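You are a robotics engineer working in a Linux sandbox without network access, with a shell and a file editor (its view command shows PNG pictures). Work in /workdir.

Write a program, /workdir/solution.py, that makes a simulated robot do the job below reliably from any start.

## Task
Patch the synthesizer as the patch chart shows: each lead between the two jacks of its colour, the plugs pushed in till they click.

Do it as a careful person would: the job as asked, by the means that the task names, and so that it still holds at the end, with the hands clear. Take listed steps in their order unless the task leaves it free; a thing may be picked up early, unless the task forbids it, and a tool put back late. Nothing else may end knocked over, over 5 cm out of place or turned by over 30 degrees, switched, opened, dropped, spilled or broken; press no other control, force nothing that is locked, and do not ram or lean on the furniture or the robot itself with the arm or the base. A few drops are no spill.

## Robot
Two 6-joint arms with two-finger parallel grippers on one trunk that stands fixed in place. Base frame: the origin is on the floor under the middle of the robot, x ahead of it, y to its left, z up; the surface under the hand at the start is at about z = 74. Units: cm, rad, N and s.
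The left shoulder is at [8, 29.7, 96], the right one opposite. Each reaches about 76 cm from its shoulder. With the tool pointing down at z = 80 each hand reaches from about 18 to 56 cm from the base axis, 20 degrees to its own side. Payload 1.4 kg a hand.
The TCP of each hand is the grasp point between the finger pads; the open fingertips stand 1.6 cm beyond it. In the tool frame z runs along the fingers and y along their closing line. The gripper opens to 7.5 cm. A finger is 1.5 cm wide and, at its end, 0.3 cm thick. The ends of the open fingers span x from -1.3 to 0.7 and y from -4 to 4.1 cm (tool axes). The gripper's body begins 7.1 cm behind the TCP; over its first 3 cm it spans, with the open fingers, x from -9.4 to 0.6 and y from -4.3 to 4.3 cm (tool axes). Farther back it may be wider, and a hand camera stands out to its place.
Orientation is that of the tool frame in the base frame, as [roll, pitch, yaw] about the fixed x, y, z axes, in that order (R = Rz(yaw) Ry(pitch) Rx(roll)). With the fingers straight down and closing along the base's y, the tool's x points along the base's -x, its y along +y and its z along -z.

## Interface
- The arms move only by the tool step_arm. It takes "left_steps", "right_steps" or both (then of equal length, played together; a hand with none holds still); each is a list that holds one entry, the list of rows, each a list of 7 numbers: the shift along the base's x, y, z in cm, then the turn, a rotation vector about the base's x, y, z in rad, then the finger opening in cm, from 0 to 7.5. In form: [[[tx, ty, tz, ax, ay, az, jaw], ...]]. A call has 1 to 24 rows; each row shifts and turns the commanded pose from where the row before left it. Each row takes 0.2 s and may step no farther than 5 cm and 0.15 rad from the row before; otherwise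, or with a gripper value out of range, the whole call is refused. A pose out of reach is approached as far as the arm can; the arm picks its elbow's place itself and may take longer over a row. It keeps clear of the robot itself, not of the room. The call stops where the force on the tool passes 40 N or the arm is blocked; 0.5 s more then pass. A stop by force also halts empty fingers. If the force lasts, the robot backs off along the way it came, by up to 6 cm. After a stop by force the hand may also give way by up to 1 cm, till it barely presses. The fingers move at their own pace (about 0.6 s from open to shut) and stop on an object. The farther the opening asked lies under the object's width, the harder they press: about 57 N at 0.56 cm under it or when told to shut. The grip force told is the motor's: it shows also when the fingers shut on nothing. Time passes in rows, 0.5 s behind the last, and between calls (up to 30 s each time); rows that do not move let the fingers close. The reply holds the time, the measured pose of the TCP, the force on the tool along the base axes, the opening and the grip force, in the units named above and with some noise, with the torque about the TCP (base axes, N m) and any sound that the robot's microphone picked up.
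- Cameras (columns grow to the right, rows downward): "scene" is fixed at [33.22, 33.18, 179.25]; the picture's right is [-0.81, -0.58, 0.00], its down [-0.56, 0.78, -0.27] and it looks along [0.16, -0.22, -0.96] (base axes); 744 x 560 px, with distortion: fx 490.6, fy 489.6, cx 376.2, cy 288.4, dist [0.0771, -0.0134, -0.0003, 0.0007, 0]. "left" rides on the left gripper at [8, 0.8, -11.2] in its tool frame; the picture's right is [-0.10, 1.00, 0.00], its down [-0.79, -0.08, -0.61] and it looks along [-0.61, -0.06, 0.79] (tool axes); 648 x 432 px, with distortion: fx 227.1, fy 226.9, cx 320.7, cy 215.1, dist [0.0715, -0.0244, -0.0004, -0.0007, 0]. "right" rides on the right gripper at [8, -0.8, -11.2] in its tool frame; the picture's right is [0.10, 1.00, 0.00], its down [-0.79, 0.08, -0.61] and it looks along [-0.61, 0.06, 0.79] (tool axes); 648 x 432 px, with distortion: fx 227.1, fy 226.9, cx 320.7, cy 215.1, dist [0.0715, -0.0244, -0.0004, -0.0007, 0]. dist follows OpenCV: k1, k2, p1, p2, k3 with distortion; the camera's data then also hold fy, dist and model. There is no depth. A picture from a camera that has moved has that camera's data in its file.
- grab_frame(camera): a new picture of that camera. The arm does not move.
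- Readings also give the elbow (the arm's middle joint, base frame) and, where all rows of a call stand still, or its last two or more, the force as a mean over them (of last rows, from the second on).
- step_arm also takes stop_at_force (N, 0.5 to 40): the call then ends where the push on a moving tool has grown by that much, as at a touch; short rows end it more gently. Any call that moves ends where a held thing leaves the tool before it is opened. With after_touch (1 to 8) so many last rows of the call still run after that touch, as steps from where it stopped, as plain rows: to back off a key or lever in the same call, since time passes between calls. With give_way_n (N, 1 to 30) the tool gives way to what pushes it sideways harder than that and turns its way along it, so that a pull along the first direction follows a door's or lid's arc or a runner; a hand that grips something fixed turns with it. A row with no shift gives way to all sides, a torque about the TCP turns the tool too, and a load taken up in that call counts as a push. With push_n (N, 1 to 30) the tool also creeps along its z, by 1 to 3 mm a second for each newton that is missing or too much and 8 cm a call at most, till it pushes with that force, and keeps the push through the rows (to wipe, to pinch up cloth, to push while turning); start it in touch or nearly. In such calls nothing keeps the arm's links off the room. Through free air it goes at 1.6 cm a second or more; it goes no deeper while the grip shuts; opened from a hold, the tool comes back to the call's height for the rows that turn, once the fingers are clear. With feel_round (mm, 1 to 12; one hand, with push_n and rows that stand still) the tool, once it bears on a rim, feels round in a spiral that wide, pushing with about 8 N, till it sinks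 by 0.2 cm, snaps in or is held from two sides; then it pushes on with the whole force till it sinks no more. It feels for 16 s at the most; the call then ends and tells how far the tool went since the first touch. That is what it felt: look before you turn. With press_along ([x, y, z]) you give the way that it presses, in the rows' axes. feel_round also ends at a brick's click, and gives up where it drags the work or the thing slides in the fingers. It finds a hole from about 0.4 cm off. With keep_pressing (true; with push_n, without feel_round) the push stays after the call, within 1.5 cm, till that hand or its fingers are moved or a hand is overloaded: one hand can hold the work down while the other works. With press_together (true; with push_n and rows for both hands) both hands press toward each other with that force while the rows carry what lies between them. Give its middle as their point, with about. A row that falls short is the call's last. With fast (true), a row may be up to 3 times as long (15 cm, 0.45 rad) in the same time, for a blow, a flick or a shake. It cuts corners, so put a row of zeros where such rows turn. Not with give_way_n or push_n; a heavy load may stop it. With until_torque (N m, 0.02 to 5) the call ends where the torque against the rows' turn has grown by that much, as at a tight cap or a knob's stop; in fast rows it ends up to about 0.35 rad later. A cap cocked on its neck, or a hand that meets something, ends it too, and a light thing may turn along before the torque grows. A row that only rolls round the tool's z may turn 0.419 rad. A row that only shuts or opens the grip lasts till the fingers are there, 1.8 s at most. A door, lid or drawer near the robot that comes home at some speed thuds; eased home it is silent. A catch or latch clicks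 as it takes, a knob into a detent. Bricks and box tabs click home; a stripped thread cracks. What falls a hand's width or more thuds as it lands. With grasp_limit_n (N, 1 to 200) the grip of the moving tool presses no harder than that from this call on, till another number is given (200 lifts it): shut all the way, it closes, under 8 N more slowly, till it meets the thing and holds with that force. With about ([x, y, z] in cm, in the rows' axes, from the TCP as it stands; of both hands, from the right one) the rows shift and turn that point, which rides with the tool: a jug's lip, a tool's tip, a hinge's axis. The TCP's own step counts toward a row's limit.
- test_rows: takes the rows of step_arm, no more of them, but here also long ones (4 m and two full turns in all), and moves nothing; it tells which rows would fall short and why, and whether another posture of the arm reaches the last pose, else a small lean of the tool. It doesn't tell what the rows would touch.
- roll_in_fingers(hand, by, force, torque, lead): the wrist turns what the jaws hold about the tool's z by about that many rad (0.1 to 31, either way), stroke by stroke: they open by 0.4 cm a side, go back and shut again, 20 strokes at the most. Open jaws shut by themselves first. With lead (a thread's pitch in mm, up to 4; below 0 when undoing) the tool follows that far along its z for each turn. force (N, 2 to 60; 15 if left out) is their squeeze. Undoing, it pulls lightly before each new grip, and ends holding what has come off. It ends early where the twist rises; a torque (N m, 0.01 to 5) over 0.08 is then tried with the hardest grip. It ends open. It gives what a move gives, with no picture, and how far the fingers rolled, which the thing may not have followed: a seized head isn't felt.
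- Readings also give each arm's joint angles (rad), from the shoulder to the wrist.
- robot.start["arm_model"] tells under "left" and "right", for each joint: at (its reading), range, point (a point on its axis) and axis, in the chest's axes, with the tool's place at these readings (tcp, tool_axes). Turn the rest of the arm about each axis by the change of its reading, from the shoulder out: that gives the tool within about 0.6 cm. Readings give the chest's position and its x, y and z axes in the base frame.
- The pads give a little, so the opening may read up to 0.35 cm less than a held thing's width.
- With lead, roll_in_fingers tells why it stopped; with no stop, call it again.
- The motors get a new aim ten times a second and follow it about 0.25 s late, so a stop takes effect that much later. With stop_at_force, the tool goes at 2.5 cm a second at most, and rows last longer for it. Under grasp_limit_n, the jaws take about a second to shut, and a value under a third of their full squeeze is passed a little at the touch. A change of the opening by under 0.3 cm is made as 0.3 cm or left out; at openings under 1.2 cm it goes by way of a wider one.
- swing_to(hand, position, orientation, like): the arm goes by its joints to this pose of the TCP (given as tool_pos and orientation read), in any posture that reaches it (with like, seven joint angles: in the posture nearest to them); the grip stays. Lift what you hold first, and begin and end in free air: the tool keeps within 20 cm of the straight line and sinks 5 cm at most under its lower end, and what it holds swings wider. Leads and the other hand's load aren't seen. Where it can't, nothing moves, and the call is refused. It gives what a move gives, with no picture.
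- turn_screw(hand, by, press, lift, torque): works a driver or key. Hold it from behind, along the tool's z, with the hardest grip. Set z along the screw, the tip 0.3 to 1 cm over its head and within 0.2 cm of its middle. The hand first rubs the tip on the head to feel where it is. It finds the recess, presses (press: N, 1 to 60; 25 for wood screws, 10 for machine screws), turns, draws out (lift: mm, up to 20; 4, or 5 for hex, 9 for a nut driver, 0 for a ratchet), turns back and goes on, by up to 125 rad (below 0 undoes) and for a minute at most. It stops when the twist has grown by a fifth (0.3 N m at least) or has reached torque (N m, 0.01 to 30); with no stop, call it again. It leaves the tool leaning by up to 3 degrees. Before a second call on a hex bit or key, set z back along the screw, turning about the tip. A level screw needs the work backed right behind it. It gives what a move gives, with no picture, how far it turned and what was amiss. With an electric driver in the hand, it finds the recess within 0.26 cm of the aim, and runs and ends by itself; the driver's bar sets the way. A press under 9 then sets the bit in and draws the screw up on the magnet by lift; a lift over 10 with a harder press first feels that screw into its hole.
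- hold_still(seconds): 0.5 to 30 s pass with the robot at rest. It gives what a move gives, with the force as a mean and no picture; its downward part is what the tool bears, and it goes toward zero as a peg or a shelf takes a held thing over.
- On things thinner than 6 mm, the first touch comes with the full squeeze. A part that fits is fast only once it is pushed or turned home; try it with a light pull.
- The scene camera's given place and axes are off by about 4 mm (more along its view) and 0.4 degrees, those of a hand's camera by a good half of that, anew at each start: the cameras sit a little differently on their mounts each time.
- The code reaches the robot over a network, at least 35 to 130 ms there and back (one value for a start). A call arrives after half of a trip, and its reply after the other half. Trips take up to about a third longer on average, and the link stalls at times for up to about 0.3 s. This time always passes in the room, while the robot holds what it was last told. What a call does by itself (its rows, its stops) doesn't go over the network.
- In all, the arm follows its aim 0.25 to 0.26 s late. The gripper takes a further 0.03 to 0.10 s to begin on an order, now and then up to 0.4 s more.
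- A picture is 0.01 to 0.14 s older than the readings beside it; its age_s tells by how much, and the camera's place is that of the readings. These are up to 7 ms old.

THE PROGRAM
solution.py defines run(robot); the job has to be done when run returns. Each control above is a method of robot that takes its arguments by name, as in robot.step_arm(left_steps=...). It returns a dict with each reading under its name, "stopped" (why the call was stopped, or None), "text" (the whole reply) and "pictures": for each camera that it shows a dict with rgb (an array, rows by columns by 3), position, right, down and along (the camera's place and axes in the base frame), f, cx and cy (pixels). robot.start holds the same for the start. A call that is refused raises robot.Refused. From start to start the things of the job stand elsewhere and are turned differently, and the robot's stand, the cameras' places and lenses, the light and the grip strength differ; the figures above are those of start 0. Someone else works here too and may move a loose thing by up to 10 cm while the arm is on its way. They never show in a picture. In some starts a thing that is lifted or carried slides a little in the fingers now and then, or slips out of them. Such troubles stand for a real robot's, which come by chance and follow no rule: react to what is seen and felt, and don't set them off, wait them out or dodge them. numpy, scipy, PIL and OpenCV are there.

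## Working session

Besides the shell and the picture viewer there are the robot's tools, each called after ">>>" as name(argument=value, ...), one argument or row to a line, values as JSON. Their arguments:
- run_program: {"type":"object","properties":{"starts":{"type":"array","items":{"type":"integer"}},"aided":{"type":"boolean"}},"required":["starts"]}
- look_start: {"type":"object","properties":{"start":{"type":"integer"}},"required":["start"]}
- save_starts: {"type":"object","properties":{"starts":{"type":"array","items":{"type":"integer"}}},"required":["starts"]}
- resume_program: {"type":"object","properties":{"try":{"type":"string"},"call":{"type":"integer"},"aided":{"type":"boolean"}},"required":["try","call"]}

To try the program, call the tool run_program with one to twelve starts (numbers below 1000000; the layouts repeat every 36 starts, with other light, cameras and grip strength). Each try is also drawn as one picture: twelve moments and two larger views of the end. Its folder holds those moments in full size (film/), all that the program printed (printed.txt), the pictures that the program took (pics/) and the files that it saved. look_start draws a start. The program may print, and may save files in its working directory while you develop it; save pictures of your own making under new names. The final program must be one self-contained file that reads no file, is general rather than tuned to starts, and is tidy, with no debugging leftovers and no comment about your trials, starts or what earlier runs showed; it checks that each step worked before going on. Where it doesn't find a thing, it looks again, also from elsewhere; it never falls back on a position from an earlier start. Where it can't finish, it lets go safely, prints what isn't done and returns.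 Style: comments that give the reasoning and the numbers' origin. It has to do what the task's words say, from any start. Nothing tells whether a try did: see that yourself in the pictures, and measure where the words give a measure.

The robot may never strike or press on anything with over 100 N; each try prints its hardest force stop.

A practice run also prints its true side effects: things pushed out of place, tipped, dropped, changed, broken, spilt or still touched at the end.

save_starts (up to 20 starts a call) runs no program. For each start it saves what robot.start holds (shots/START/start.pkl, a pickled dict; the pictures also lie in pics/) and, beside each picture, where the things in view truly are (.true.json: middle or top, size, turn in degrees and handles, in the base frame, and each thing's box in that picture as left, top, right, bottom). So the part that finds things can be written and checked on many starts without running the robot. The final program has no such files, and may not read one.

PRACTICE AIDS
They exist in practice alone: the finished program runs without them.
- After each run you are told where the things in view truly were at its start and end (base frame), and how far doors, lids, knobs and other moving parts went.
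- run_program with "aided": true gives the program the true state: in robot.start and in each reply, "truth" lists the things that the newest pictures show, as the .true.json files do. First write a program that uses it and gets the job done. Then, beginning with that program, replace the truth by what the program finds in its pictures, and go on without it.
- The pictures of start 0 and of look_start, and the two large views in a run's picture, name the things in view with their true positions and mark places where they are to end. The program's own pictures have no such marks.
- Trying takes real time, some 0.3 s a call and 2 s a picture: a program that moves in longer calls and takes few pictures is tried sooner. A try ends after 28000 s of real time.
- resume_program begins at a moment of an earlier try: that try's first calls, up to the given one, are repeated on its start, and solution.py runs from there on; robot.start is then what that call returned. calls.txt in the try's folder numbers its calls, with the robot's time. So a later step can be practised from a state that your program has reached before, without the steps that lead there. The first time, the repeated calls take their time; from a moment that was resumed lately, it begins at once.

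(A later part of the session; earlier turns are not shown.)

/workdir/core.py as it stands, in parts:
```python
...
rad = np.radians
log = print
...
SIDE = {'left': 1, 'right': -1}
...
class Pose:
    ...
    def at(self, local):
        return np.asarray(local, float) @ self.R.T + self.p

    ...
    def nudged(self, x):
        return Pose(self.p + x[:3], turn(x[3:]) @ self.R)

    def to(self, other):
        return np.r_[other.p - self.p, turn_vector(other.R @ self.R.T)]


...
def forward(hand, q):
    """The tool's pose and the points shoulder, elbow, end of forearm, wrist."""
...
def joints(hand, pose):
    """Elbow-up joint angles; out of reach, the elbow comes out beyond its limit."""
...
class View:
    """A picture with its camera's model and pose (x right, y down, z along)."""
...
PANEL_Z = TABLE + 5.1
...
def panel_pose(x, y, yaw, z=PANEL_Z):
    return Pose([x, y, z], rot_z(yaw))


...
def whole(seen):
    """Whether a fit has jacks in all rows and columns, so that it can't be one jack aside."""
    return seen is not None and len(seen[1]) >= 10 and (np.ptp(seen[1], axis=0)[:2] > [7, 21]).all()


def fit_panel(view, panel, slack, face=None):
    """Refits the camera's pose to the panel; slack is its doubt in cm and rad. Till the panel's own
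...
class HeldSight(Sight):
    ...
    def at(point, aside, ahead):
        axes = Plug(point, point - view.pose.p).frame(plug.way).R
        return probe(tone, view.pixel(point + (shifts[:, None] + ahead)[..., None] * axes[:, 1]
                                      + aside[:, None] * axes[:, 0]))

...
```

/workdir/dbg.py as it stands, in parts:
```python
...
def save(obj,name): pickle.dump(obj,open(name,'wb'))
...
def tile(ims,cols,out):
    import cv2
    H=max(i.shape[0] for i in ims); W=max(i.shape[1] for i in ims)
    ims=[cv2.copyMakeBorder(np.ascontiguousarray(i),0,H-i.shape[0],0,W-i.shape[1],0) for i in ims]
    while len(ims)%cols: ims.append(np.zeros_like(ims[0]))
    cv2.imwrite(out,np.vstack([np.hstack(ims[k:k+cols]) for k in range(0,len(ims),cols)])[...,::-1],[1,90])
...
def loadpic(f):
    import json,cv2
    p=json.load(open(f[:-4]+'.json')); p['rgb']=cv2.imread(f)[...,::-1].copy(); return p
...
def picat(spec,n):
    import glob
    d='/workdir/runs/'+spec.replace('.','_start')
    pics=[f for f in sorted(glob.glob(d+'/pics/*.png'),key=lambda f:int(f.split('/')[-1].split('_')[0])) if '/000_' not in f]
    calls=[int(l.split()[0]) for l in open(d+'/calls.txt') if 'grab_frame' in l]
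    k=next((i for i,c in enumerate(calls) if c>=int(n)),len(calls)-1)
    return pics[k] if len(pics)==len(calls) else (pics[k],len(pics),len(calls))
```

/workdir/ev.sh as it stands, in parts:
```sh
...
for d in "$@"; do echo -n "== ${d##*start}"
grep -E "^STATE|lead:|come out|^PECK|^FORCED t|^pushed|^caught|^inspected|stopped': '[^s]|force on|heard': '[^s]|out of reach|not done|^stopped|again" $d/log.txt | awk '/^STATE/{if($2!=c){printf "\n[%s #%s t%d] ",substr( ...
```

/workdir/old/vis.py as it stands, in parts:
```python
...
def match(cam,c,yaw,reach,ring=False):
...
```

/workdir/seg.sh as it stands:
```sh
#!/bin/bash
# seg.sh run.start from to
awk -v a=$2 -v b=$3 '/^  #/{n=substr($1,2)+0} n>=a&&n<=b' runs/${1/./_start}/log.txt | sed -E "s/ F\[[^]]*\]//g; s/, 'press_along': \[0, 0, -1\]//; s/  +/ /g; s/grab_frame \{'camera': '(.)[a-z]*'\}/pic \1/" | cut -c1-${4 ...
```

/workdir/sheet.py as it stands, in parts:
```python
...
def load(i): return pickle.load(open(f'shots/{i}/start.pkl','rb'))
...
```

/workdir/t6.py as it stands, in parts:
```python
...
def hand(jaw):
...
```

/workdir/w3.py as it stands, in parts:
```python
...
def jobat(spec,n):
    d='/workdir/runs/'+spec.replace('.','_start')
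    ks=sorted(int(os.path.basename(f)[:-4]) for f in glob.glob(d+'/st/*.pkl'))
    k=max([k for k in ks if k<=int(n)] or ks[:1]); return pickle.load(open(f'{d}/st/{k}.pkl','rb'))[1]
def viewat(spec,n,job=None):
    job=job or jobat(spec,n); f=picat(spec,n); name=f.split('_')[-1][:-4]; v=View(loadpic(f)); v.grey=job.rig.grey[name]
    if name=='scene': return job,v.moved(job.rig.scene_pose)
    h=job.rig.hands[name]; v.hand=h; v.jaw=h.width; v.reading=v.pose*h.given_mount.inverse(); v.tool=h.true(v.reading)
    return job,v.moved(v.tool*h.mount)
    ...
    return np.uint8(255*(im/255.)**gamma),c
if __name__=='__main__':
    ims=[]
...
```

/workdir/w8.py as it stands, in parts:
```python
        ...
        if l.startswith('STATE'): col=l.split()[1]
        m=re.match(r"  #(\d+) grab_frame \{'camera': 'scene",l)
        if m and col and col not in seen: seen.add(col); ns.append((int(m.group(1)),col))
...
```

```bash
cd /workdir && ./seg.sh 031.52 1 33 230; ./seg.sh 031.36 10 20 230
```

```text
 #1 3.4 l:[11.99, 49.96, 100.03] w7.49 r:[11.95, -50.07, 100.02] w7.49 
 #2 pic s
 #3 pic s
 #4 9.7 l:[42.61, 3.95, 101.14] w7.49 
 #5 pic l
 #6 11.9 l:[47.69, -2.03, 90.84] w7.49 
 #7 pic l
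 #8 14.3 l:[44.28, -4.05, 95.74] w7.49 
 #9 pic l
 #10 16.4 l:[35.37, -1.76, 92.24] w7.49 
 #11 pic l
 #12 19.7 l:[43.2, 9.88, 92.15] w7.49 
 #13 pic l
 #14 22.3 l:[48.15, 1.21, 95.09] w7.49 
 #15 pic l
 #16 26.3 l:[50.8, 45.73, 111.02] w7.49 
 #17 27.1 l:[50.21, 45.77, 110.81] w7.49 {'left hand out of reach, approached as fa': 'row 1 (row 1: joint 4 at its end (1 is at the shoulder); short by 0.9 cm and 0.052 rad)'}
 #18 32.1 r:[41.44, -5.78, 101.41] w7.49 
 #19 pic r
 #20 34.9 r:[47.48, -1.77, 90.01] w7.49 
 #21 pic r
 #22 38.0 r:[46.08, 0.49, 94.48] w7.49 
 #23 pic r
 #24 41.0 r:[35.7, -0.97, 91.09] w7.49 
 #25 pic r
 #26 44.5 r:[42.86, -13.13, 91.72] w7.49 
 #27 pic r
 #28 47.5 r:[48.78, -3.73, 94.16] w7.49 
 #29 pic r
 #30 51.9 l:[28.72, 54.91, 108.63] w7.49 r:[49.55, -46.54, 109.56] w7.49 
 #31 55.4 l:[12.81, 51.19, 100.19] w7.49 r:[12.91, -50.93, 99.95] w7.49 
misfits [0.1 2. 2.3 0.7 2.3 0.6 8.8 1.6 1.4 0.4 1.6 0.4 4.2] [18, 18, 15, 18, 18, 17, 15, 18, 15, 18, 18, 18, 15]
the sightings of the synthesizer disagree; looking again
 #32 pic s
 #33 pic s
 #10 18.4 l:[34.73, -0.4, 90.97] w7.5 
 #11 pic l
 #12 21.7 l:[42.0, 11.52, 91.86] w7.5 
 #13 pic l
 #14 24.3 l:[47.14, 2.02, 93.89] w7.5 
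 #15 pic l
 #16 28.3 l:[50.8, 45.64, 110.57] w7.5 
 #17 29.7 l:[46.67, 47.71, 111.0] w7.5 {'left hand out of reach, approached as fa': 'row 3 (row 3: joint 4 at its end (1 is at the shoulder); short by 3.9 cm and 0.087 rad)'}
 #18 34.9 r:[40.54, -4.43, 101.2] w7.5 
 #19 pic r
 #20 37.5 r:[46.07, -0.5, 89.81] w7.5 
```

```bash
cd /workdir && cat > y1.py <<'E'
# gather survey sightings of many runs
from w3 import *
import core,json
core.log=lambda *a:None
out={}
for d in sorted(glob.glob('runs/031_start*'))+[f'runs/030_start{k}' for k in (37,39,42,43,44,45,47)]:
    spec=d[5:].replace('_start','.'); job=jobat(spec,0); S=[]; n=0; names=[]
    for l in open(d+'/log.txt'):
        m=re.match(r'  #(\d+) grab_frame',l)
        if m: names.append(int(m.group(1)))
        if l.startswith('STATE'): break
        if l.startswith('misfits'): last=list(names)
    for n in last:
        _,v=viewat(spec,n,job); s=fit_panel(v,job.panel,(2.,0.1) if v.hand else (1.,0.005))
        if whole(s) and (v.hand or not S):
            S.append(dict(n=n,hand=v.hand.name if v.hand else None,reading=getattr(v,'reading',None),points=s[1],pixels=s[2],f=v.f,c=v.c,dist=v.dist,fitted=s[0].pose,model=v.pose))
    out[spec]=dict(S=S,panel=job.panel,given={h.name:h.given_mount for h in job.hands},mount={h.name:h.mount for h in job.hands},offsets={h.name:h.offsets for h in job.hands},scene=job.rig.scene_pose)
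save(out,'data/surveys.pkl')
E
time python3 y1.py; cat > y2.py <<'E'
from w3 import *
D=pickle.load(open('data/surveys.pkl','rb'))
for spec in sys.argv[1:]:
    d=D[spec]
    for h in SIDE: x=d['given'][h].to(d['mount'][h]); print(spec,h,'mount',x[:3],np.degrees(x[3:]),'off',np.degrees(d['offsets'][h]))
    for s in d['S']:
        if s['hand']:
            x=s['model'].to(s['fitted']); R=s['reading'].R; print(s['n'],s['hand'][0],joints(s['hand'],s['reading']),'dp',x[:3]@R,'dr',np.degrees(x[3:]@R))
E
python3 y2.py 031.52 031.36 031.38
```

```text
031.52 left mount [-0.03 -0.26  0.37] [0.03 0.11 0.09] off [-0.02  0.73 -0.13  4.23 -0.75 -2.46]
031.52 right mount [0.31 1.16 0.28] [-0.11  0.12 -0.14] off [-0.35 -0.53  0.02  3.85  2.17 -1.34]
5 l [0.62 0.6  0.92 1.28 1.57 0.01] dp [ 0.17 -0.05 -0.04] dr [-0.14 -0.33 -0.13]
7 l [0.65 0.73 1.15 0.76 1.58 0.06] dp [ 0.02  0.12 -0.1 ] dr [-0.16 -0.17 -0.09]
9 l [0.76 0.8  0.8  1.19 1.84 0.81] dp [0.06 0.14 0.02] dr [ 0.07 -0.35 -0.13]
11 l [1.   0.19 2.06 0.14 2.19 0.69] dp [0.2  0.06 0.09] dr [ 0.04 -0.21  0.19]
13 l [ 0.33  0.16  2.1   0.12  0.99 -0.55] dp [ 0.02 -0.03 -0.08] dr [-0.08  0.01  0.15]
19 r [0.6  0.55 0.97 1.32 1.57 0.02] dp [ 0.16  0.07 -0.  ] dr [ 0.1  -0.18  0.07]
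21 r [0.58 0.63 1.34 0.67 1.54 0.03] dp [ 0.37  0.19 -0.09] dr [-0.04 -0.27 -0.09]
23 r [0.65 0.85 0.74 1.27 1.76 0.82] dp [ 0.9  -0.55 -0.06] dr [-0.06 -0.39  0.16]
25 r [0.94 0.16 2.12 0.15 2.15 0.67] dp [ 0.67 -0.34 -0.77] dr [-0.36 -0.31  0.21]
27 r [ 0.23  0.12  2.16  0.13  0.93 -0.6 ] dp [-0.06 -0.02 -0.09] dr [-0.33 -0.03  0.17]
35 l [0.66 0.65 0.81 1.3  1.59 0.07] dp [ 0.22 -0.01 -0.05] dr [-0.17 -0.39 -0.16]
37 l [0.66 0.74 1.13 0.77 1.59 0.07] dp [ 0.05  0.07 -0.1 ] dr [-0.22 -0.25 -0.02]
39 l [0.75 0.81 0.78 1.2  1.84 0.82] dp [0.11 0.12 0.03] dr [ 0.04 -0.32 -0.1 ]
41 l [1.   0.19 2.06 0.14 2.2  0.69] dp [0.17 0.06 0.1 ] dr [-0.04 -0.24  0.14]
43 l [ 0.32  0.15  2.11  0.12  0.99 -0.55] dp [-0.01 -0.03 -0.11] dr [-0.09  0.08  0.13]
49 r [0.62 0.57 0.95 1.33 1.58 0.02] dp [0.13 0.02 0.01] dr [ 0.03 -0.13  0.15]
51 r [0.59 0.64 1.32 0.68 1.54 0.02] dp [ 0.36  0.18 -0.09] dr [-0.13 -0.26 -0.1 ]
53 r [0.65 0.85 0.74 1.27 1.76 0.8 ] dp [ 0.92 -0.53 -0.07] dr [-0.03 -0.38  0.15]
55 r [0.94 0.16 2.12 0.16 2.15 0.66] dp [ 0.67 -0.37 -0.72] dr [-0.42 -0.28  0.18]
57 r [ 0.23  0.12  2.18  0.12  0.93 -0.62] dp [-0.02 -0.08 -0.15] dr [-0.29  0.02  0.31]
67 l [0.68 0.68 0.76 1.37 1.58 0.1 ] dp [ 0.22 -0.07 -0.01] dr [-0.16 -0.38 -0.1 ]
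69 l [0.67 0.77 1.08 0.83 1.58 0.09] dp [ 0.05 -0.08 -0.02] dr [-0.06 -0.21  0.16]
71 l [0.75 0.82 0.78 1.22 1.8  0.82] dp [0.11 0.11 0.06] dr [ 0.01 -0.34 -0.13]
73 l [1.01 0.18 2.06 0.2  2.16 0.72] dp [0.17 0.02 0.09] dr [-0.01 -0.21  0.16]
75 l [ 0.34  0.15  2.1   0.18  1.01 -0.56] dp [-0.02 -0.05 -0.09] dr [-0.14  0.06  0.12]
80 r [ 0.59  0.57  0.95  1.39  1.53 -0.01] dp [0.17 0.11 0.11] dr [ 0.26 -0.28 -0.05]
82 r [ 0.58  0.57  0.97  1.36  1.52 -0.01] dp [0.19 0.15 0.05] dr [ 0.2  -0.32 -0.12]
84 r [ 0.58  0.57  0.97  1.36  1.52 -0.01] dp [0.2  0.16 0.06] dr [ 0.21 -0.33 -0.12]
86 r [ 0.58  0.57  0.97  1.36  1.52 -0.01] dp [0.2  0.15 0.06] dr [ 0.2  -0.34 -0.12]
88 r [ 0.22  0.12  2.17  0.13  0.92 -0.62] dp [-0.05 -0.02 -0.07] dr [-0.32 -0.05  0.23]
90 r [ 0.45  0.75  0.97  1.16  1.33 -0.82] dp [-0.07 -0.27  0.08] dr [-0.14  0.51  0.35]
031.36 left mount [-0.05 -0.39  0.05] [-0.08  0.08  0.11] off [ 0.43  0.94 -0.8   3.28  3.32 -3.65]
031.36 right mount [-0.43  0.07  0.33] [ 0.   -0.18 -0.03] off [-0.92  0.05  0.09  1.94 -2.61 -3.03]
5 l [0.61 0.58 0.96 1.31 1.57 0.01] dp [ 0.11 -0.17 -0.03] dr [-0.44 -0.57 -0.05]
7 l [0.61 0.68 1.27 0.72 1.51 0.07] dp [-0.04 -0.1  -0.07] dr [-0.22 -0.25  0.16]
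9 l [0.68 0.87 0.72 1.29 1.73 0.86] dp [ 0.2  -0.02  0.02] dr [ 0.02 -0.5  -0.13]
11 l [0.96 0.17 2.11 0.15 2.12 0.7 ] dp [0.32 0.34 0.18] dr [ 0.25 -0.24  0.14]
13 l [ 0.26  0.13  2.15  0.13  0.91 -0.56] dp [-0.05  0.11  0.12] dr [0.15 0.09 0.  ]
19 r [0.64 0.55 0.98 1.31 1.57 0.02] dp [ 0.09  0.08 -0.05] dr [ 0.24 -0.22  0.05]
21 r [0.64 0.64 1.32 0.71 1.61 0.05] dp [ 0.06  0.06 -0.02] dr [ 0.16 -0.14 -0.06]
23 r [0.72 0.86 0.73 1.3  1.84 0.85] dp [0.09 0.02 0.05] dr [ 0.08 -0.26  0.06]
25 r [1.01 0.16 2.12 0.18 2.24 0.71] dp [ 0.08 -0.02  0.04] dr [-0.17 -0.04 -0.09]
27 r [ 0.29  0.12  2.18  0.14  1.01 -0.57] dp [-0.04 -0.02 -0.03] dr [-0.14  0.05 -0.  ]
031.38 left mount [-0.06 -0.04  0.33] [-0.31 -0.09  0.02] off [ 0.51  0.44  0.24 -0.35  3.05 -1.87]
031.38 right mount [0.06 0.4  0.23] [ 0.14  0.15 -0.09] off [ 0.23  0.21  0.26 -0.86  0.57  0.6 ]
5 l [0.7  0.55 0.99 1.35 1.58 0.02] dp [ 0.17 -0.21 -0.02] dr [-0.41 -0.44 -0.18]
7 l [0.7  0.53 1.5  0.68 1.52 0.06] dp [ 0.08 -0.12  0.02] dr [-0.33 -0.18  0.13]
9 l [0.73 0.77 0.89 1.31 1.7  0.88] dp [0.28 0.01 0.06] dr [ 0.04 -0.72 -0.08]
11 l [1.08 0.06 2.22 0.22 2.15 0.73] dp [0.32 0.08 0.17] dr [-0.02 -0.62  0.29]
13 l [ 0.3   0.01  2.27  0.2   0.88 -0.6 ] dp [-0.05  0.01 -0.01] dr [0.1  0.11 0.05]
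19 r [0.69 0.5  1.08 1.32 1.57 0.02] dp [ 0.08  0.14 -0.04] dr [ 0.26 -0.17  0.1 ]
21 r [ 0.67  0.49  1.57  0.65  1.56 -0.01] dp [0.07 0.14 0.  ] dr [ 0.21 -0.11 -0.17]
23 r [0.71 0.7  1.02 1.25 1.75 0.82] dp [0.27 0.06 0.09] dr [ 0.02 -0.67  0.24]
25 r [1.07 0.03 2.27 0.23 2.2  0.67] dp [ 0.31 -0.04  0.12] dr [ 0.07 -0.63 -0.29]
27 r [ 0.26 -0.02  2.31  0.21  0.92 -0.69] dp [-0.07  0.   -0.04] dr [-0.11  0.16 -0.04]
real	0m28.648s
user	0m25.200s
sys	0m3.086s
```

```bash
cd /workdir && sed -i 's/if whole(s) and (v.hand or not S):/if s and len(s[1])>=8 and (v.hand or not S):/' y1.py && python3 y1.py && cat > y3.py <<'E'
from w3 import *
D=pickle.load(open('data/surveys.pkl','rb'))
class V:
    pixel=View.pixel
def fit(d,use,extra=None,ne=0,sig=None):
    S=[s for s in d['S'] if use(s)]
    arm = np.r_[rad([1.5, 1, 1, 3.5, 3.5, 3.5]), [0.2] * 3, [rad(0.25)] * 3, sig if ne else []]; na=len(arm)
    doubt = np.r_[arm, arm, [0.4, 0.4, 0.8], [rad(0.4)] * 3, [3, 3, 0.1, 0.15]]
    panel=d['panel']; yaw = np.arctan2(panel.R[1, 0], panel.R[0, 0])
    def model(x,s):
        if not s['hand']: return d['scene'].nudged(x[2*na:2*na+6])
        k=list(SIDE).index(s['hand'])*na; q=joints(s['hand'],s['reading']); e=extra(s['hand'],q,x[k+12:k+na]) if ne else 0
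        return forward(s['hand'],q+x[k:k+6]+e)[0]*d['given'][s['hand']].nudged(x[k+6:k+12])
    def errs(z,S):
        x=z*doubt; place=panel_pose(panel.p[0]+x[-4],panel.p[1]+x[-3],yaw+x[-2],PANEL_Z+x[-1])
        for s in S:
            v=V(); v.pose,v.f,v.c,v.dist=model(x,s),s['f'],s['c'],s['dist']; yield v.pixel(place.at(s['points']))-s['pixels']
    def misfit(z): return np.concatenate([np.r_[((e-e.mean(0))/0.6).ravel(),e.mean(0)/(0.8 if s['hand'] else 0.2)] for e,s in zip(errs(z,S),S)]+[z])
    z=least_squares(misfit,np.zeros(len(doubt)),loss='soft_l1',f_scale=2.,max_nfev=25).x; x=z*doubt
    return x[:na],x[na:2*na],[(s,e) for s,e in zip(d['S'],errs(z,d['S']))],z
def sixth(s): return s['hand'] and joints(s['hand'],s['reading'])[5]<-0.72
if __name__=='__main__':
  for spec,d in D.items():
    if spec=='031.52': d['S']=[s for s in d['S'] if s['n']<31]
    L,R,E,z=fit(d,lambda s:not sixth(s))
    print(spec,'mounts',L[6:9],R[6:9],'rms',np.array([np.sqrt((e**2).sum(1).mean()) for s,e in E if not sixth(s)]).max().round(1),[(s['hand'][0],len(e),e.mean(0).round(1).tolist(),joints(s['hand'],s['reading']).round(2).tolist()[3:]) for s,e in E if sixth(s)])
E
python3 y3.py
```

```text
031.36 mounts [ 0.02 -0.16  0.03] [-0.45  0.14  0.33] rms 1.7 [('l', 15, [-3.9, -6.5], [1.35, 1.31, -0.76]), ('r', 15, [0.0, 0.1], [1.37, 1.42, -0.77])]
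031.38 mounts [-0.1  -0.01  0.31] [-0.    0.38  0.2 ] rms 1.0 [('l', 15, [1.3, -0.7], [1.24, 1.32, -0.78]), ('r', 15, [-1.8, -0.6], [1.23, 1.37, -0.84])]
031.40 mounts [0.06 0.15 0.15] [-0.1  -0.14 -0.02] rms 1.1 [('l', 15, [-0.2, -0.8], [1.36, 1.36, -0.79]), ('r', 15, [-1.7, -0.6], [1.29, 1.37, -0.82])]
031.41 mounts [ 0.17 -0.05 -0.29] [-0.16  0.12  0.33] rms 2.1 [('l', 15, [0.6, -0.6], [1.3, 1.34, -0.79])]
031.46 mounts [-0.04  0.07 -0.01] [ 0.06  0.4  -0.08] rms 1.7 [('r', 17, [-1.1, 1.3], [0.3, 0.91, -0.72]), ('r', 15, [-1.6, 0.3], [1.2, 1.37, -0.83])]
031.48 mounts [-0.29 -0.38  0.28] [-0.16  0.12  0.02] rms 1.2 [('r', 15, [-1.8, -0.3], [1.2, 1.34, -0.79])]
031.49 mounts [-0.06  0.07 -0.12] [ 0.21  0.49 -0.27] rms 1.1 [('r', 18, [0.3, -1.2], [0.45, 0.78, -0.95]), ('r', 15, [-0.6, 0.4], [0.92, 1.35, -0.83])]
031.50 mounts [ 0.11 -0.17  0.08] [-0.12  0.21  0.01] rms 1.4 [('r', 18, [-0.2, 0.9], [0.21, 0.91, -0.75]), ('r', 15, [-0.9, -0.2], [1.07, 1.39, -0.85])]
031.51 mounts [-0.01 -0.19  0.02] [ 0.17  0.11 -0.24] rms 1.4 [('l', 15, [-0.3, 0.8], [1.14, 1.4, -0.81]), ('r', 15, [-1.2, -1.2], [1.14, 1.35, -0.79])]
031.52 mounts [-0.05 -0.24  0.31] [-0.06  0.33  0.  ] rms 1.3 [('l', 15, [-8.4, -10.1], [1.3, 1.35, -0.72]), ('r', 15, [4.2, -5.9], [1.34, 1.33, -0.8])]
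031.54 mounts [ 0.02 -0.18 -0.18] [0.14 0.18 0.32] rms 1.7 [('l', 15, [1.5, -0.5], [1.42, 1.34, -0.73]), ('r', 15, [-1.0, -0.6], [1.18, 1.37, -0.76])]
031.55 mounts [ 0.11 -0.09  0.13] [ 0.06  0.13 -0.35] rms 1.3 [('l', 15, [0.1, 0.2], [1.17, 1.34, -0.74]), ('r', 15, [-0.7, -0.3], [1.16, 1.39, -0.79])]
030.37 mounts [ 0.   -0.08  0.11] [0.25 0.04 0.12] rms 1.8 [('r', 18, [-0.1, 3.3], [0.38, 0.9, -0.78]), ('r', 15, [-0.2, 0.9], [1.06, 1.42, -0.79])]
030.39 mounts [-0.01 -0.02 -0.08] [-0.21  0.17  0.09] rms 1.1 [('l', 15, [0.7, 0.5], [1.29, 1.36, -0.81]), ('r', 15, [-1.4, -0.5], [1.43, 1.38, -0.77])]
030.42 mounts [-0.22  0.08  0.01] [-0.11 -0.16  0.22] rms 4.3 [('l', 15, [2.6, 4.5], [1.37, 1.36, -0.79]), ('r', 15, [0.2, 0.3], [1.21, 1.35, -0.8]), ('l', 15, [2.0, 2.1], [1.36, 1.37, -0.79]), ('r', 15, [-0.3, -0.0], [1.23, 1.35, -0.81])]
030.43 mounts [-0.17  0.01 -0.03] [ 0.08 -0.08  0.16] rms 1.7 [('l', 15, [0.4, -0.9], [1.19, 1.41, -0.79]), ('r', 18, [0.8, 2.8], [0.21, 0.97, -0.73]), ('r', 15, [1.6, 0.8], [1.06, 1.44, -0.82])]
030.44 mounts [-0.1  -0.13 -0.05] [0.09 0.16 0.01] rms 1.4 [('l', 15, [0.1, -0.4], [1.3, 1.3, -0.74]), ('r', 15, [-1.4, -0.8], [1.37, 1.35, -0.83])]
030.45 mounts [-0.22 -0.15  0.18] [-0.11 -0.08  0.04] rms 1.0 [('l', 15, [0.5, 0.7], [0.29, 0.85, -0.76]), ('l', 15, [1.2, 0.6], [1.11, 1.34, -0.84]), ('r', 15, [-0.1, 1.0], [1.28, 1.37, -0.78])]
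030.47 mounts [-0.06 -0.17 -0.22] [0.18 0.11 0.04] rms 1.6 [('l', 15, [0.3, -0.1], [1.19, 1.4, -0.78])]
```

```bash
cd /workdir && cat > y4.py <<'E'
from y3 import *
ims=[]
for spec,ns in (('031.52',(15,29)),('031.36',(15,)),('031.38',(15,))):
    d=D[spec]
    if spec=='031.52': d['S']=[s for s in d['S'] if s['n']<31]
    L,R,E,z=fit(d,lambda s:not sixth(s))
    for s,e in E:
        if s['n'] in ns:
            im=loadpic(picat(spec,s['n']))['rgb']; print(spec,s['n'],joints(s['hand'],s['reading']),e.std(0))
            for p,q in zip(s['pixels'],e): cv2.circle(im,tuple(int(x) for x in p),2,(0,255,0),-1); cv2.circle(im,tuple(int(x) for x in p+q),2,(255,0,0),-1)
            ims.append(im)
tile(ims,2,'v/a.jpg')
E
python3 y4.py; grep -E "^  #14 |^  #28 " runs/031_start52/log.txt
```

```text
031.52 15 [ 0.59  0.9   0.64  1.3   1.35 -0.72] [1.76 1.57]
031.52 29 [ 0.53  0.92  0.64  1.34  1.33 -0.8 ] [0.72 1.24]
031.36 15 [ 0.57  0.92  0.64  1.35  1.31 -0.76] [1.03 1.16]
031.38 15 [ 0.64  0.7   1.01  1.24  1.32 -0.78] [0.21 0.21]
  #14 22.3 l:[48.15, 1.21, 95.09] F[-5.9, 4.1, -1.7] w7.49  
  #28 47.5 r:[48.78, -3.73, 94.16] F[-9.5, -5.4, -2.1] w7.49  
```

View /workdir/v/a.jpg

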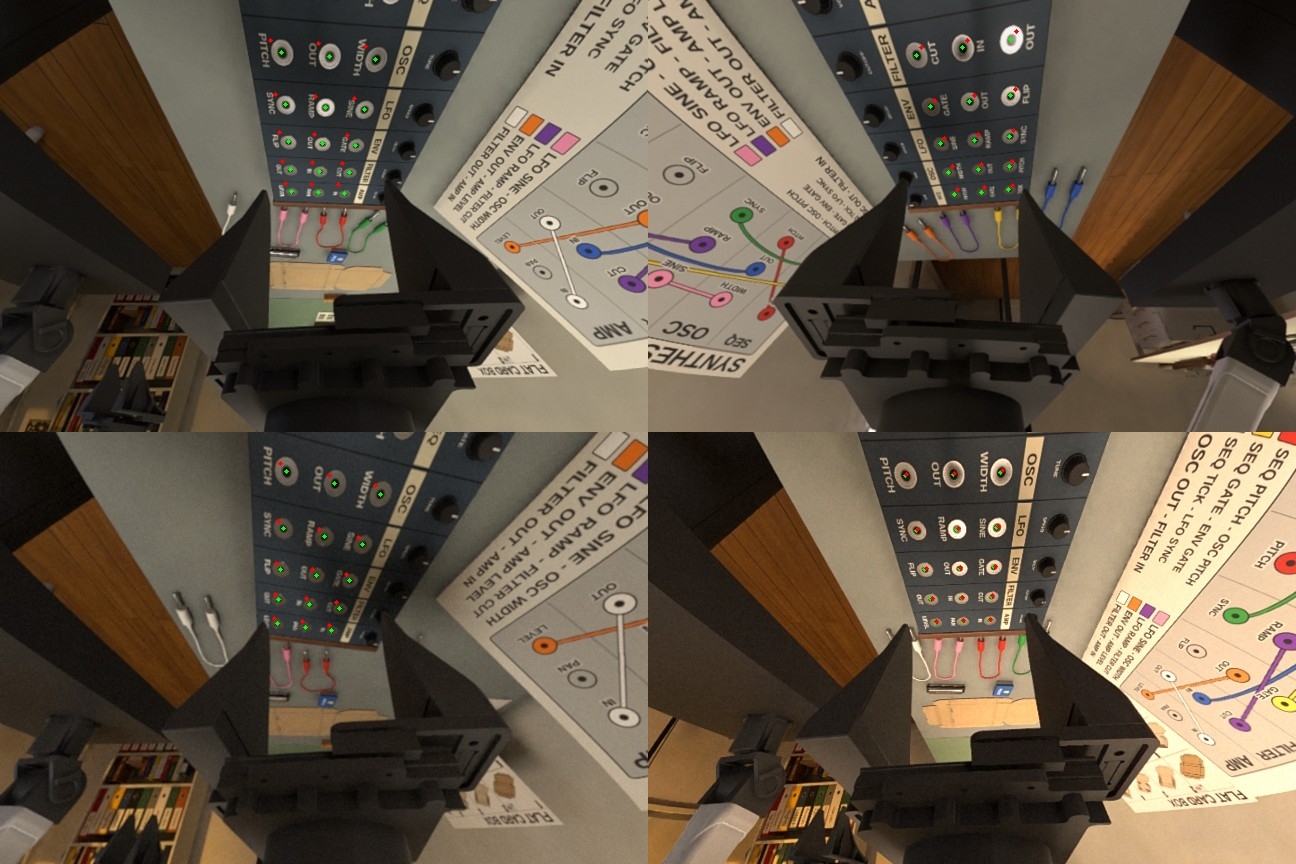

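```bash
cd /workdir && wc -l src/*.py core.py dev.py && cat build.sh && cat solution.py && cat dev.py
```

```text
   196 src/a_geom.py
   182 src/b_panel.py
   225 src/c_plug.py
    84 src/d_chart.py
    94 src/d_table.py
   180 src/e_rig.py
   121 src/f_calib.py
   212 src/g_plan.py
   704 src/h_job.py
  1998 core.py
    26 dev.py
  4022 total
#!/bin/bash
cd /workdir; cat src/[a-z]_*.py > core.py; python3 -m py_compile core.py
import sys; sys.path.insert(0,'/workdir')
from dev import *
done=set()
def once(key):
    if key in done: return False
    done.add(key); return True
step0,push0,anew0=Job.step,Job.push,Job.push_anew
def step(self,colour):
    if colour in ('green','purple') and self.seated_of(colour) and [h.hold for h in self.busy()]==['barrel'] and once(colour): self.misheld=True; print('FORCED take_back')
    step0(self,colour)
def push(self,hand):
    if 'stall' in done: return push0(self,hand)
    self.rig.press(hand,10,7); return 'snap' in self.rig.heard
def anew(self,hand):
    if once('stall'): print('FORCED stall'); return False
    return anew0(self,hand)
Job.step,Job.push,Job.push_anew=step,push,anew
def run(robot): guarded(robot,whole_job,secs=5800,troubles=5)
import sys,traceback; sys.path.insert(0,'/workdir')
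from dbg import *
from core import *
import core
class Stop(Exception): pass
def guarded(robot,body,secs=2500,troubles=6,make=None,check=True):
    k=startno(); robot=Wrap(robot); hook(robot); job=make(robot) if make else Job(Rig(robot)); rig=job.rig
    mark=core.mark
    def guard(job,c):
        mark(job,c)
        if time.time()-T0>secs: raise Stop('time')
        if open('log.txt').read().count(" lead: ")>troubles: raise Stop('troubles')
    core.mark=guard
    try:
        try: body(job,k)
        except (Trouble,Stop) as e: say('gave up',e)
        n=len(job.seated); dump(job,robot,'end')
        if not any(h.hold for h in job.hands):
            if check: job.check_seated(None)
            park(rig); rig.look()
        else:
            rig.look(); [rig.look(h) for h in job.hands]
        say('done',robot.t,round(time.time()-T0),n,len(job.seated))
    except Exception: print(traceback.format_exc()); say('CRASH',traceback.format_exc()[-200:])
def whole_job(job,k):
    job.prepare(); print(job.patch,job.open_leads()); job.patch_all()
```

```bash
cd /workdir && cat src/a_geom.py src/e_rig.py
```

```text
import time

import numpy as np
import cv2
from scipy.optimize import least_squares
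from scipy.spatial.transform import Rotation

cv2.setNumThreads(1)
rad = np.radians
log = print
trace = mark = lambda *a: None

# ---------------------------------------------------------------- geometry

UP = np.array([0., 0., 1.])
SIDE = {'left': 1, 'right': -1}
OTHER = {'left': 'right', 'right': 'left'}
TABLE = 74.0
FINGERS_DOWN = np.diag([-1., 1., -1.])


def unit(v):
    v = np.asarray(v, float)
    return v / np.maximum(np.linalg.norm(v, axis=-1, keepdims=True), 1e-9)


def norm(v):
    return float(np.linalg.norm(v))


def turn(v):
    return cv2.Rodrigues(np.asarray(v, float))[0]


def turn_vector(R):
    return Rotation.from_matrix(R).as_rotvec()


def rot_x(a):
    c, s = np.cos(a), np.sin(a)
    return np.array([[1, 0, 0], [0, c, -s], [0, s, c]])


def rot_y(a):
    c, s = np.cos(a), np.sin(a)
    return np.array([[c, 0, s], [0, 1, 0], [-s, 0, c]])


def rot_z(a):
    c, s = np.cos(a), np.sin(a)
    return np.array([[c, -s, 0], [s, c, 0], [0, 0, 1]])


def level(heading):
    return np.array([np.cos(heading), np.sin(heading), 0.])


def angle(a, b):
    return float(np.arccos(np.clip(unit(a) @ unit(b), -1, 1)))


def tool(heading, lean):
    """Fingers leaning from straight down toward the heading, the camera on the low side."""
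    return rot_z(heading) @ rot_y(-lean) @ FINGERS_DOWN


class Pose:
    def __init__(self, p, R):
        self.p, self.R = np.asarray(p, float), R

    def __mul__(self, other):
        return Pose(self.at(other.p), self.R @ other.R)

    def inverse(self):
        return Pose(-self.R.T @ self.p, self.R.T)

    def at(self, local):
        return np.asarray(local, float) @ self.R.T + self.p

    def local(self, point):
        return (np.asarray(point, float) - self.p) @ self.R

    def shifted(self, d):
        return Pose(self.p + d, self.R)

    def nudged(self, x):
        return Pose(self.p + x[:3], turn(x[3:]) @ self.R)

    def to(self, other):
        return np.r_[other.p - self.p, turn_vector(other.R @ self.R.T)]


SAME = Pose(np.zeros(3), np.eye(3))


def placed(R, local, point):
    """The tool pose of orientation R that has its point `local` at `point`."""
    return Pose(point - R @ np.asarray(local, float), R)


# ---------------------------------------------------------------- the arms
# Link lengths and joint ranges are those of robot.start["arm_model"].

LIMITS = np.array([[-2.58, 3.02], [-1.53, 2.05], [0.45, 3.05],
                   [-1.535, 1.535], [0.04, 3.10], [-2.059, 2.059]])
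WRIST_TO_TCP = np.array([4.4, 0., 16.63])


def shoulder(hand):
    return np.array([6., 30. * SIDE[hand], 96.])


def bearing(hand, point):
    d = point - shoulder(hand)
    return float(np.arctan2(d[1], d[0]))


def forward(hand, q):
    """The tool's pose and the points shoulder, elbow, end of forearm, wrist."""
    s = SIDE[hand]
    R = rot_z(-s * q[0])
    top = shoulder(hand) + R @ [2, 0, 0]
    R = R @ rot_y(q[1])
    elbow = top + R @ [0, 0, 26.4]
    R = R @ rot_y(q[2] - np.pi / 2)
    fore = elbow + R @ [24.5, 0, 6]
    R = R @ rot_y(q[3] - np.pi / 2)
    wrist = fore + R @ [0, 0, -7.4]
    R = R @ rot_x(s * (q[4] - np.pi / 2)) @ FINGERS_DOWN @ rot_z(-s * q[5])
    return Pose(wrist + R @ WRIST_TO_TCP, R), np.array([top, elbow, fore, wrist])


def joints(hand, pose):
    """Elbow-up joint angles; out of reach, the elbow comes out beyond its limit."""
    s = SIDE[hand]
    w = pose.p - pose.R @ WRIST_TO_TCP - shoulder(hand)
    swing = np.arctan2(w[1], w[0])
    R = rot_z(-swing) @ pose.R
    side = np.arcsin(np.clip(R[1, 2], -1, 1))
    pitch = np.arctan2(-R[0, 2], -R[2, 2])
    M = (rot_y(pitch) @ rot_x(side) @ FINGERS_DOWN).T @ R
    u, v = np.hypot(w[0], w[1]) - 2 + 7.4 * np.sin(pitch), w[2] + 7.4 * np.cos(pitch)
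    upper, fore = 26.4, np.hypot(24.5, 6)
    bend = np.arccos(np.clip((u * u + v * v - upper ** 2 - fore ** 2) / (2 * upper * fore), -1, 1))
    q2 = np.arctan2(u, v) - np.arctan2(fore * np.sin(bend), upper + fore * np.cos(bend))
    q3 = bend + np.arctan2(6, 24.5)
    return np.array([-s * swing, q2, q3, pitch - q2 - q3 + np.pi, np.pi / 2 + s * side,
                     -s * np.arctan2(M[1, 0], M[0, 0])])


def leeway(q):
    return float(np.minimum(q - LIMITS[:, 0], LIMITS[:, 1] - q).min())


# ---------------------------------------------------------------- pictures

class View:
    """A picture with its camera's model and pose (x right, y down, z along)."""

    def __init__(self, picture, pose=None):
        self.picture = picture
        self.rgb = picture['rgb']
        self.hand = None
        axes = np.array([picture['right'], picture['down'], picture['along']], float).T
        self.pose = pose or Pose(picture['position'], Rotation.from_matrix(axes).as_matrix())
        self.f = np.array([picture['f'], picture.get('fy', picture['f'])])
        self.c = np.array([picture['cx'], picture['cy']])
        self.dist = np.array(picture.get('dist', np.zeros(5)), float)

    def moved(self, pose):
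        view = object.__new__(View)
        view.__dict__.update(self.__dict__, pose=pose)
        return view

    def pixel(self, points):
        d = self.pose.local(points)
        z = np.maximum(d[..., 2], 1e-3)
        x, y = d[..., 0] / z, d[..., 1] / z
        k1, k2, p1, p2, k3 = self.dist
        r = np.minimum(x * x + y * y, 3.)    # the lens model holds only inside the picture
        g = 1 + r * (k1 + r * (k2 + r * k3))
        return np.stack([x * g + 2 * p1 * x * y + p2 * (r + 2 * x * x),
                         y * g + p1 * (r + 2 * y * y) + 2 * p2 * x * y], -1) * self.f + self.c

    def inside(self, uv, border=2):
        h, w = self.rgb.shape[:2]
        return ((uv[..., 0] >= border) & (uv[..., 0] < w - border)
                & (uv[..., 1] >= border) & (uv[..., 1] < h - border))

    def plan(self, frame, corner, size, scale, image=None):
        """The plane z = 0 of a frame as a map: x up, y to the left, from its top left corner."""
        rows, cols = np.mgrid[:int(round(size[0] * scale)), :int(round(size[1] * scale))]
        local = np.stack([corner[0] - (rows + .5) / scale, corner[1] - (cols + .5) / scale,
                          np.zeros(rows.shape)], -1)
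        uv = np.clip(self.pixel(frame.at(local)), -9, 9999).astype(np.float32)
        return cv2.remap(self.rgb if image is None else image, uv[..., 0], uv[..., 1], cv2.INTER_LINEAR)


# ---------------------------------------------------------------- the robot

class Trouble(Exception):
    """A step did not work; the caller sorts things out and tries again."""


class BadGrip(Trouble):
    """Trying again is no use till the plug has been gripped anew."""


class Hand:
    def __init__(self, name, start):
        self.name = name
        self.offsets = np.zeros(6)    # true joint angles minus those read
        self.read(start)
        self.command = self.reading
        self.jaw = 7.5
        self.given_mount = self.reading.inverse() * View(start['pictures'][name]).pose
        self.mount = self.given_mount
        self.drift = SAME             # what is left of the pose's error, as last seen on the panel
        self.middles = []             # the y at which its camera has seen plugs between the pads
        self.views = []               # its camera's last pictures of the held plug, in the tool frame
        self.plug = None              # the held plug, in the tool frame
        self.hold = None              # how it is held: 'across', 'pin' or 'barrel'

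    def read(self, reply):
        n = self.name
        self.reading = Pose(reply[n + '_tool_pos'],
                            Rotation.from_euler('xyz', reply[n + '_orientation']).as_matrix())
        self.width = reply[n + '_grip_width']
        self.force = np.array(reply.get(n + '_mean force', reply[n + '_ft_force']), float)

    def true(self, reading):
        return forward(self.name, joints(self.name, reading) + self.offsets)[0]

    def angles(self, pose, within_limits=False):
        q = joints(self.name, pose) - self.offsets
        return np.clip(q, LIMITS[:, 0] + 0.01, LIMITS[:, 1] - 0.01) if within_limits else q

    def leeway(self, pose):
        return leeway(self.angles(pose))

    @property
    def pose(self):
        return self.true(self.reading)

    @property
    def midline(self):
        return np.median(self.middles or [0.])

    @property
    def aim(self):
        return self.true(self.command)


def pace(rows, gently):
    """Each row's share of a way, less at the start and the stop."""
    t = (np.arange(rows) + .5) / rows
    speed = np.sin(np.pi * t) ** 2 if gently else np.minimum(1, 4.5 * np.minimum(t, 1 - t))
    return speed / speed.sum()


class Rig:
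    """Moves the hands by their true poses and takes pictures with their true camera poses."""

    def __init__(self, robot):
        self.robot = robot
        self.hands = {name: Hand(name, robot.start) for name in SIDE}
        self.scene_pose = View(robot.start['pictures']['scene']).pose
        self.grey = dict.fromkeys(robot.start['pictures'], (0., 0.1))    # each camera's white balance
        self.heard = ''
        self.pops = 0    # plugs that have been heard to come out and are not yet accounted for

    def note(self, reply):
        for hand in self.hands.values():
            hand.read(reply)
        self.heard = str(reply.get('heard', ''))
        self.pops += 'pop' in self.heard
        self.short = any('out of reach' in key for key in reply)
        self.stopped = reply['stopped']
        return reply

    def send(self, paths, **options):
        """Plays true poses, one a row, for one or both hands. True if all rows were played."""
        count = len(next(iter(paths.values())))
        for first in range(0, count, 24):
            steps = {}
            for hand, path in paths.items():
                rows = []
                for pose in path[first:first + 24]:
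                    command = forward(hand.name, hand.angles(pose, True))[0]
                    step = hand.command.to(command)
                    step *= min(1, 4.95 / max(norm(step[:3]), 1e-9), 0.148 / max(norm(step[3:]), 1e-9))
                    hand.command = hand.command.nudged(step)
                    rows.append([*map(float, step), float(hand.jaw)])
                steps[hand.name + '_steps'] = [rows]
            self.note(self.robot.step_arm(**steps, **options))
            cut = bool(self.stopped or self.short)
            for hand in paths:
                if cut or norm(hand.command.p - hand.reading.p) > 1.5 and 'push_n' not in options:
                    hand.command = hand.reading
            if cut:
                return False
        return True

    def move(self, goals, speed=20., straight=True, gently=False, bows=None, **options):
        """Goes to the goals {hand: pose} at a mean speed in cm/s, on straight lines or by the joints,
        bowed aside by bows {hand: shift}. Gently, each call starts and stops smoothly and lasts
        three swings of a hanging plug."""
        ways = {hand: self.way(hand, hand.aim, goal, straight, (bows or {}).get(hand, np.zeros(3)))
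                for hand, goal in goals.items()}
        peak, rows = 2. if gently else 1.3, 1
        for way in ways.values():
            poses = [way(t) for t in np.linspace(0, 1, 9)]
            steps = np.array([a.to(b) for a, b in zip(poses, poses[1:])])
            length, swing = 8 * np.linalg.norm(steps.reshape(-1, 2, 3), axis=2).max(0)
            rows = max(rows, int(np.ceil(max(length / (0.2 * speed), peak * length / 4.8, peak * swing / 0.14))))
        calls = -(-rows // 24)
        rows = max(-(-rows // calls), 18 if gently else 1)
        shares = np.cumsum(pace(rows, gently))
        return all(self.send({hand: [way((k + t) / calls) for t in shares] for hand, way in ways.items()},
                             **options) for k in range(calls))

    def go(self, goals, **options):
        if not self.move(goals, **options):
            raise Trouble(f'a move fell short ({self.stopped or "out of reach"})')

    @staticmethod
    def way(hand, start, goal, straight, bow):
        """The pose at each share of the way: on a line where the arm can follow it, else by the joints."""
        if hand.leeway(goal) < 0.01:
            raise Trouble(f'the {hand.name} hand cannot reach {np.round(goal.p)}')
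        step = start.to(goal)
        a, b = joints(hand.name, start), joints(hand.name, goal)

        def line(t):
            return start.nudged(step * t).shifted(4 * t * (1 - t) * bow)

        def arc(t):
            pose = forward(hand.name, a + (b - a) * t)[0].shifted(4 * t * (1 - t) * bow)
            return forward(hand.name, hand.angles(pose, True) + hand.offsets)[0]

        if straight and all(hand.leeway(line(t)) > 0.01 for t in np.linspace(0.1, 0.9, 9)):
            return line
        return arc

    def settle(self, hand, goal, within=0.12, tries=2):
        """Friction leaves the hand short of its aim: aims beyond by what is missing."""
        for _ in range(tries):
            error = hand.pose.to(goal)
            if norm(error[:3]) < within:
                break
            self.send({hand: [hand.aim.nudged(0.8 * error)]})

    def grip(self, hand, jaw):
        hand.jaw, hand.views = jaw, []
        self.send({hand: [hand.aim] * 2})

    def press(self, hand, force, rows):
        """Pushes straight down; the robot then leaves its aim below the hand, by 1 cm for 15 N."""
        hand.views = []
        self.send({hand: [hand.aim] * rows}, push_n=force, press_along=[0, 0, -1])
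        if not self.stopped:
            hand.command = hand.command.shifted((hand.reading.p[2] - hand.command.p[2] - force / 15) * UP)

    def wait(self, seconds):
        self.note(self.robot.hold_still(seconds=float(np.clip(seconds, 0.5, 30))))

    def look(self, hand=None):
        name = hand.name if hand else 'scene'
        view = View(self.robot.grab_frame(camera=name)['pictures'][name])
        view.grey = self.grey[name]
        if hand is None:
            return view.moved(self.scene_pose)
        view.hand, view.jaw = hand, hand.width
        view.reading = view.pose * hand.given_mount.inverse()
        view.tool = hand.true(view.reading)
        return view.moved(view.tool * hand.mount)
```

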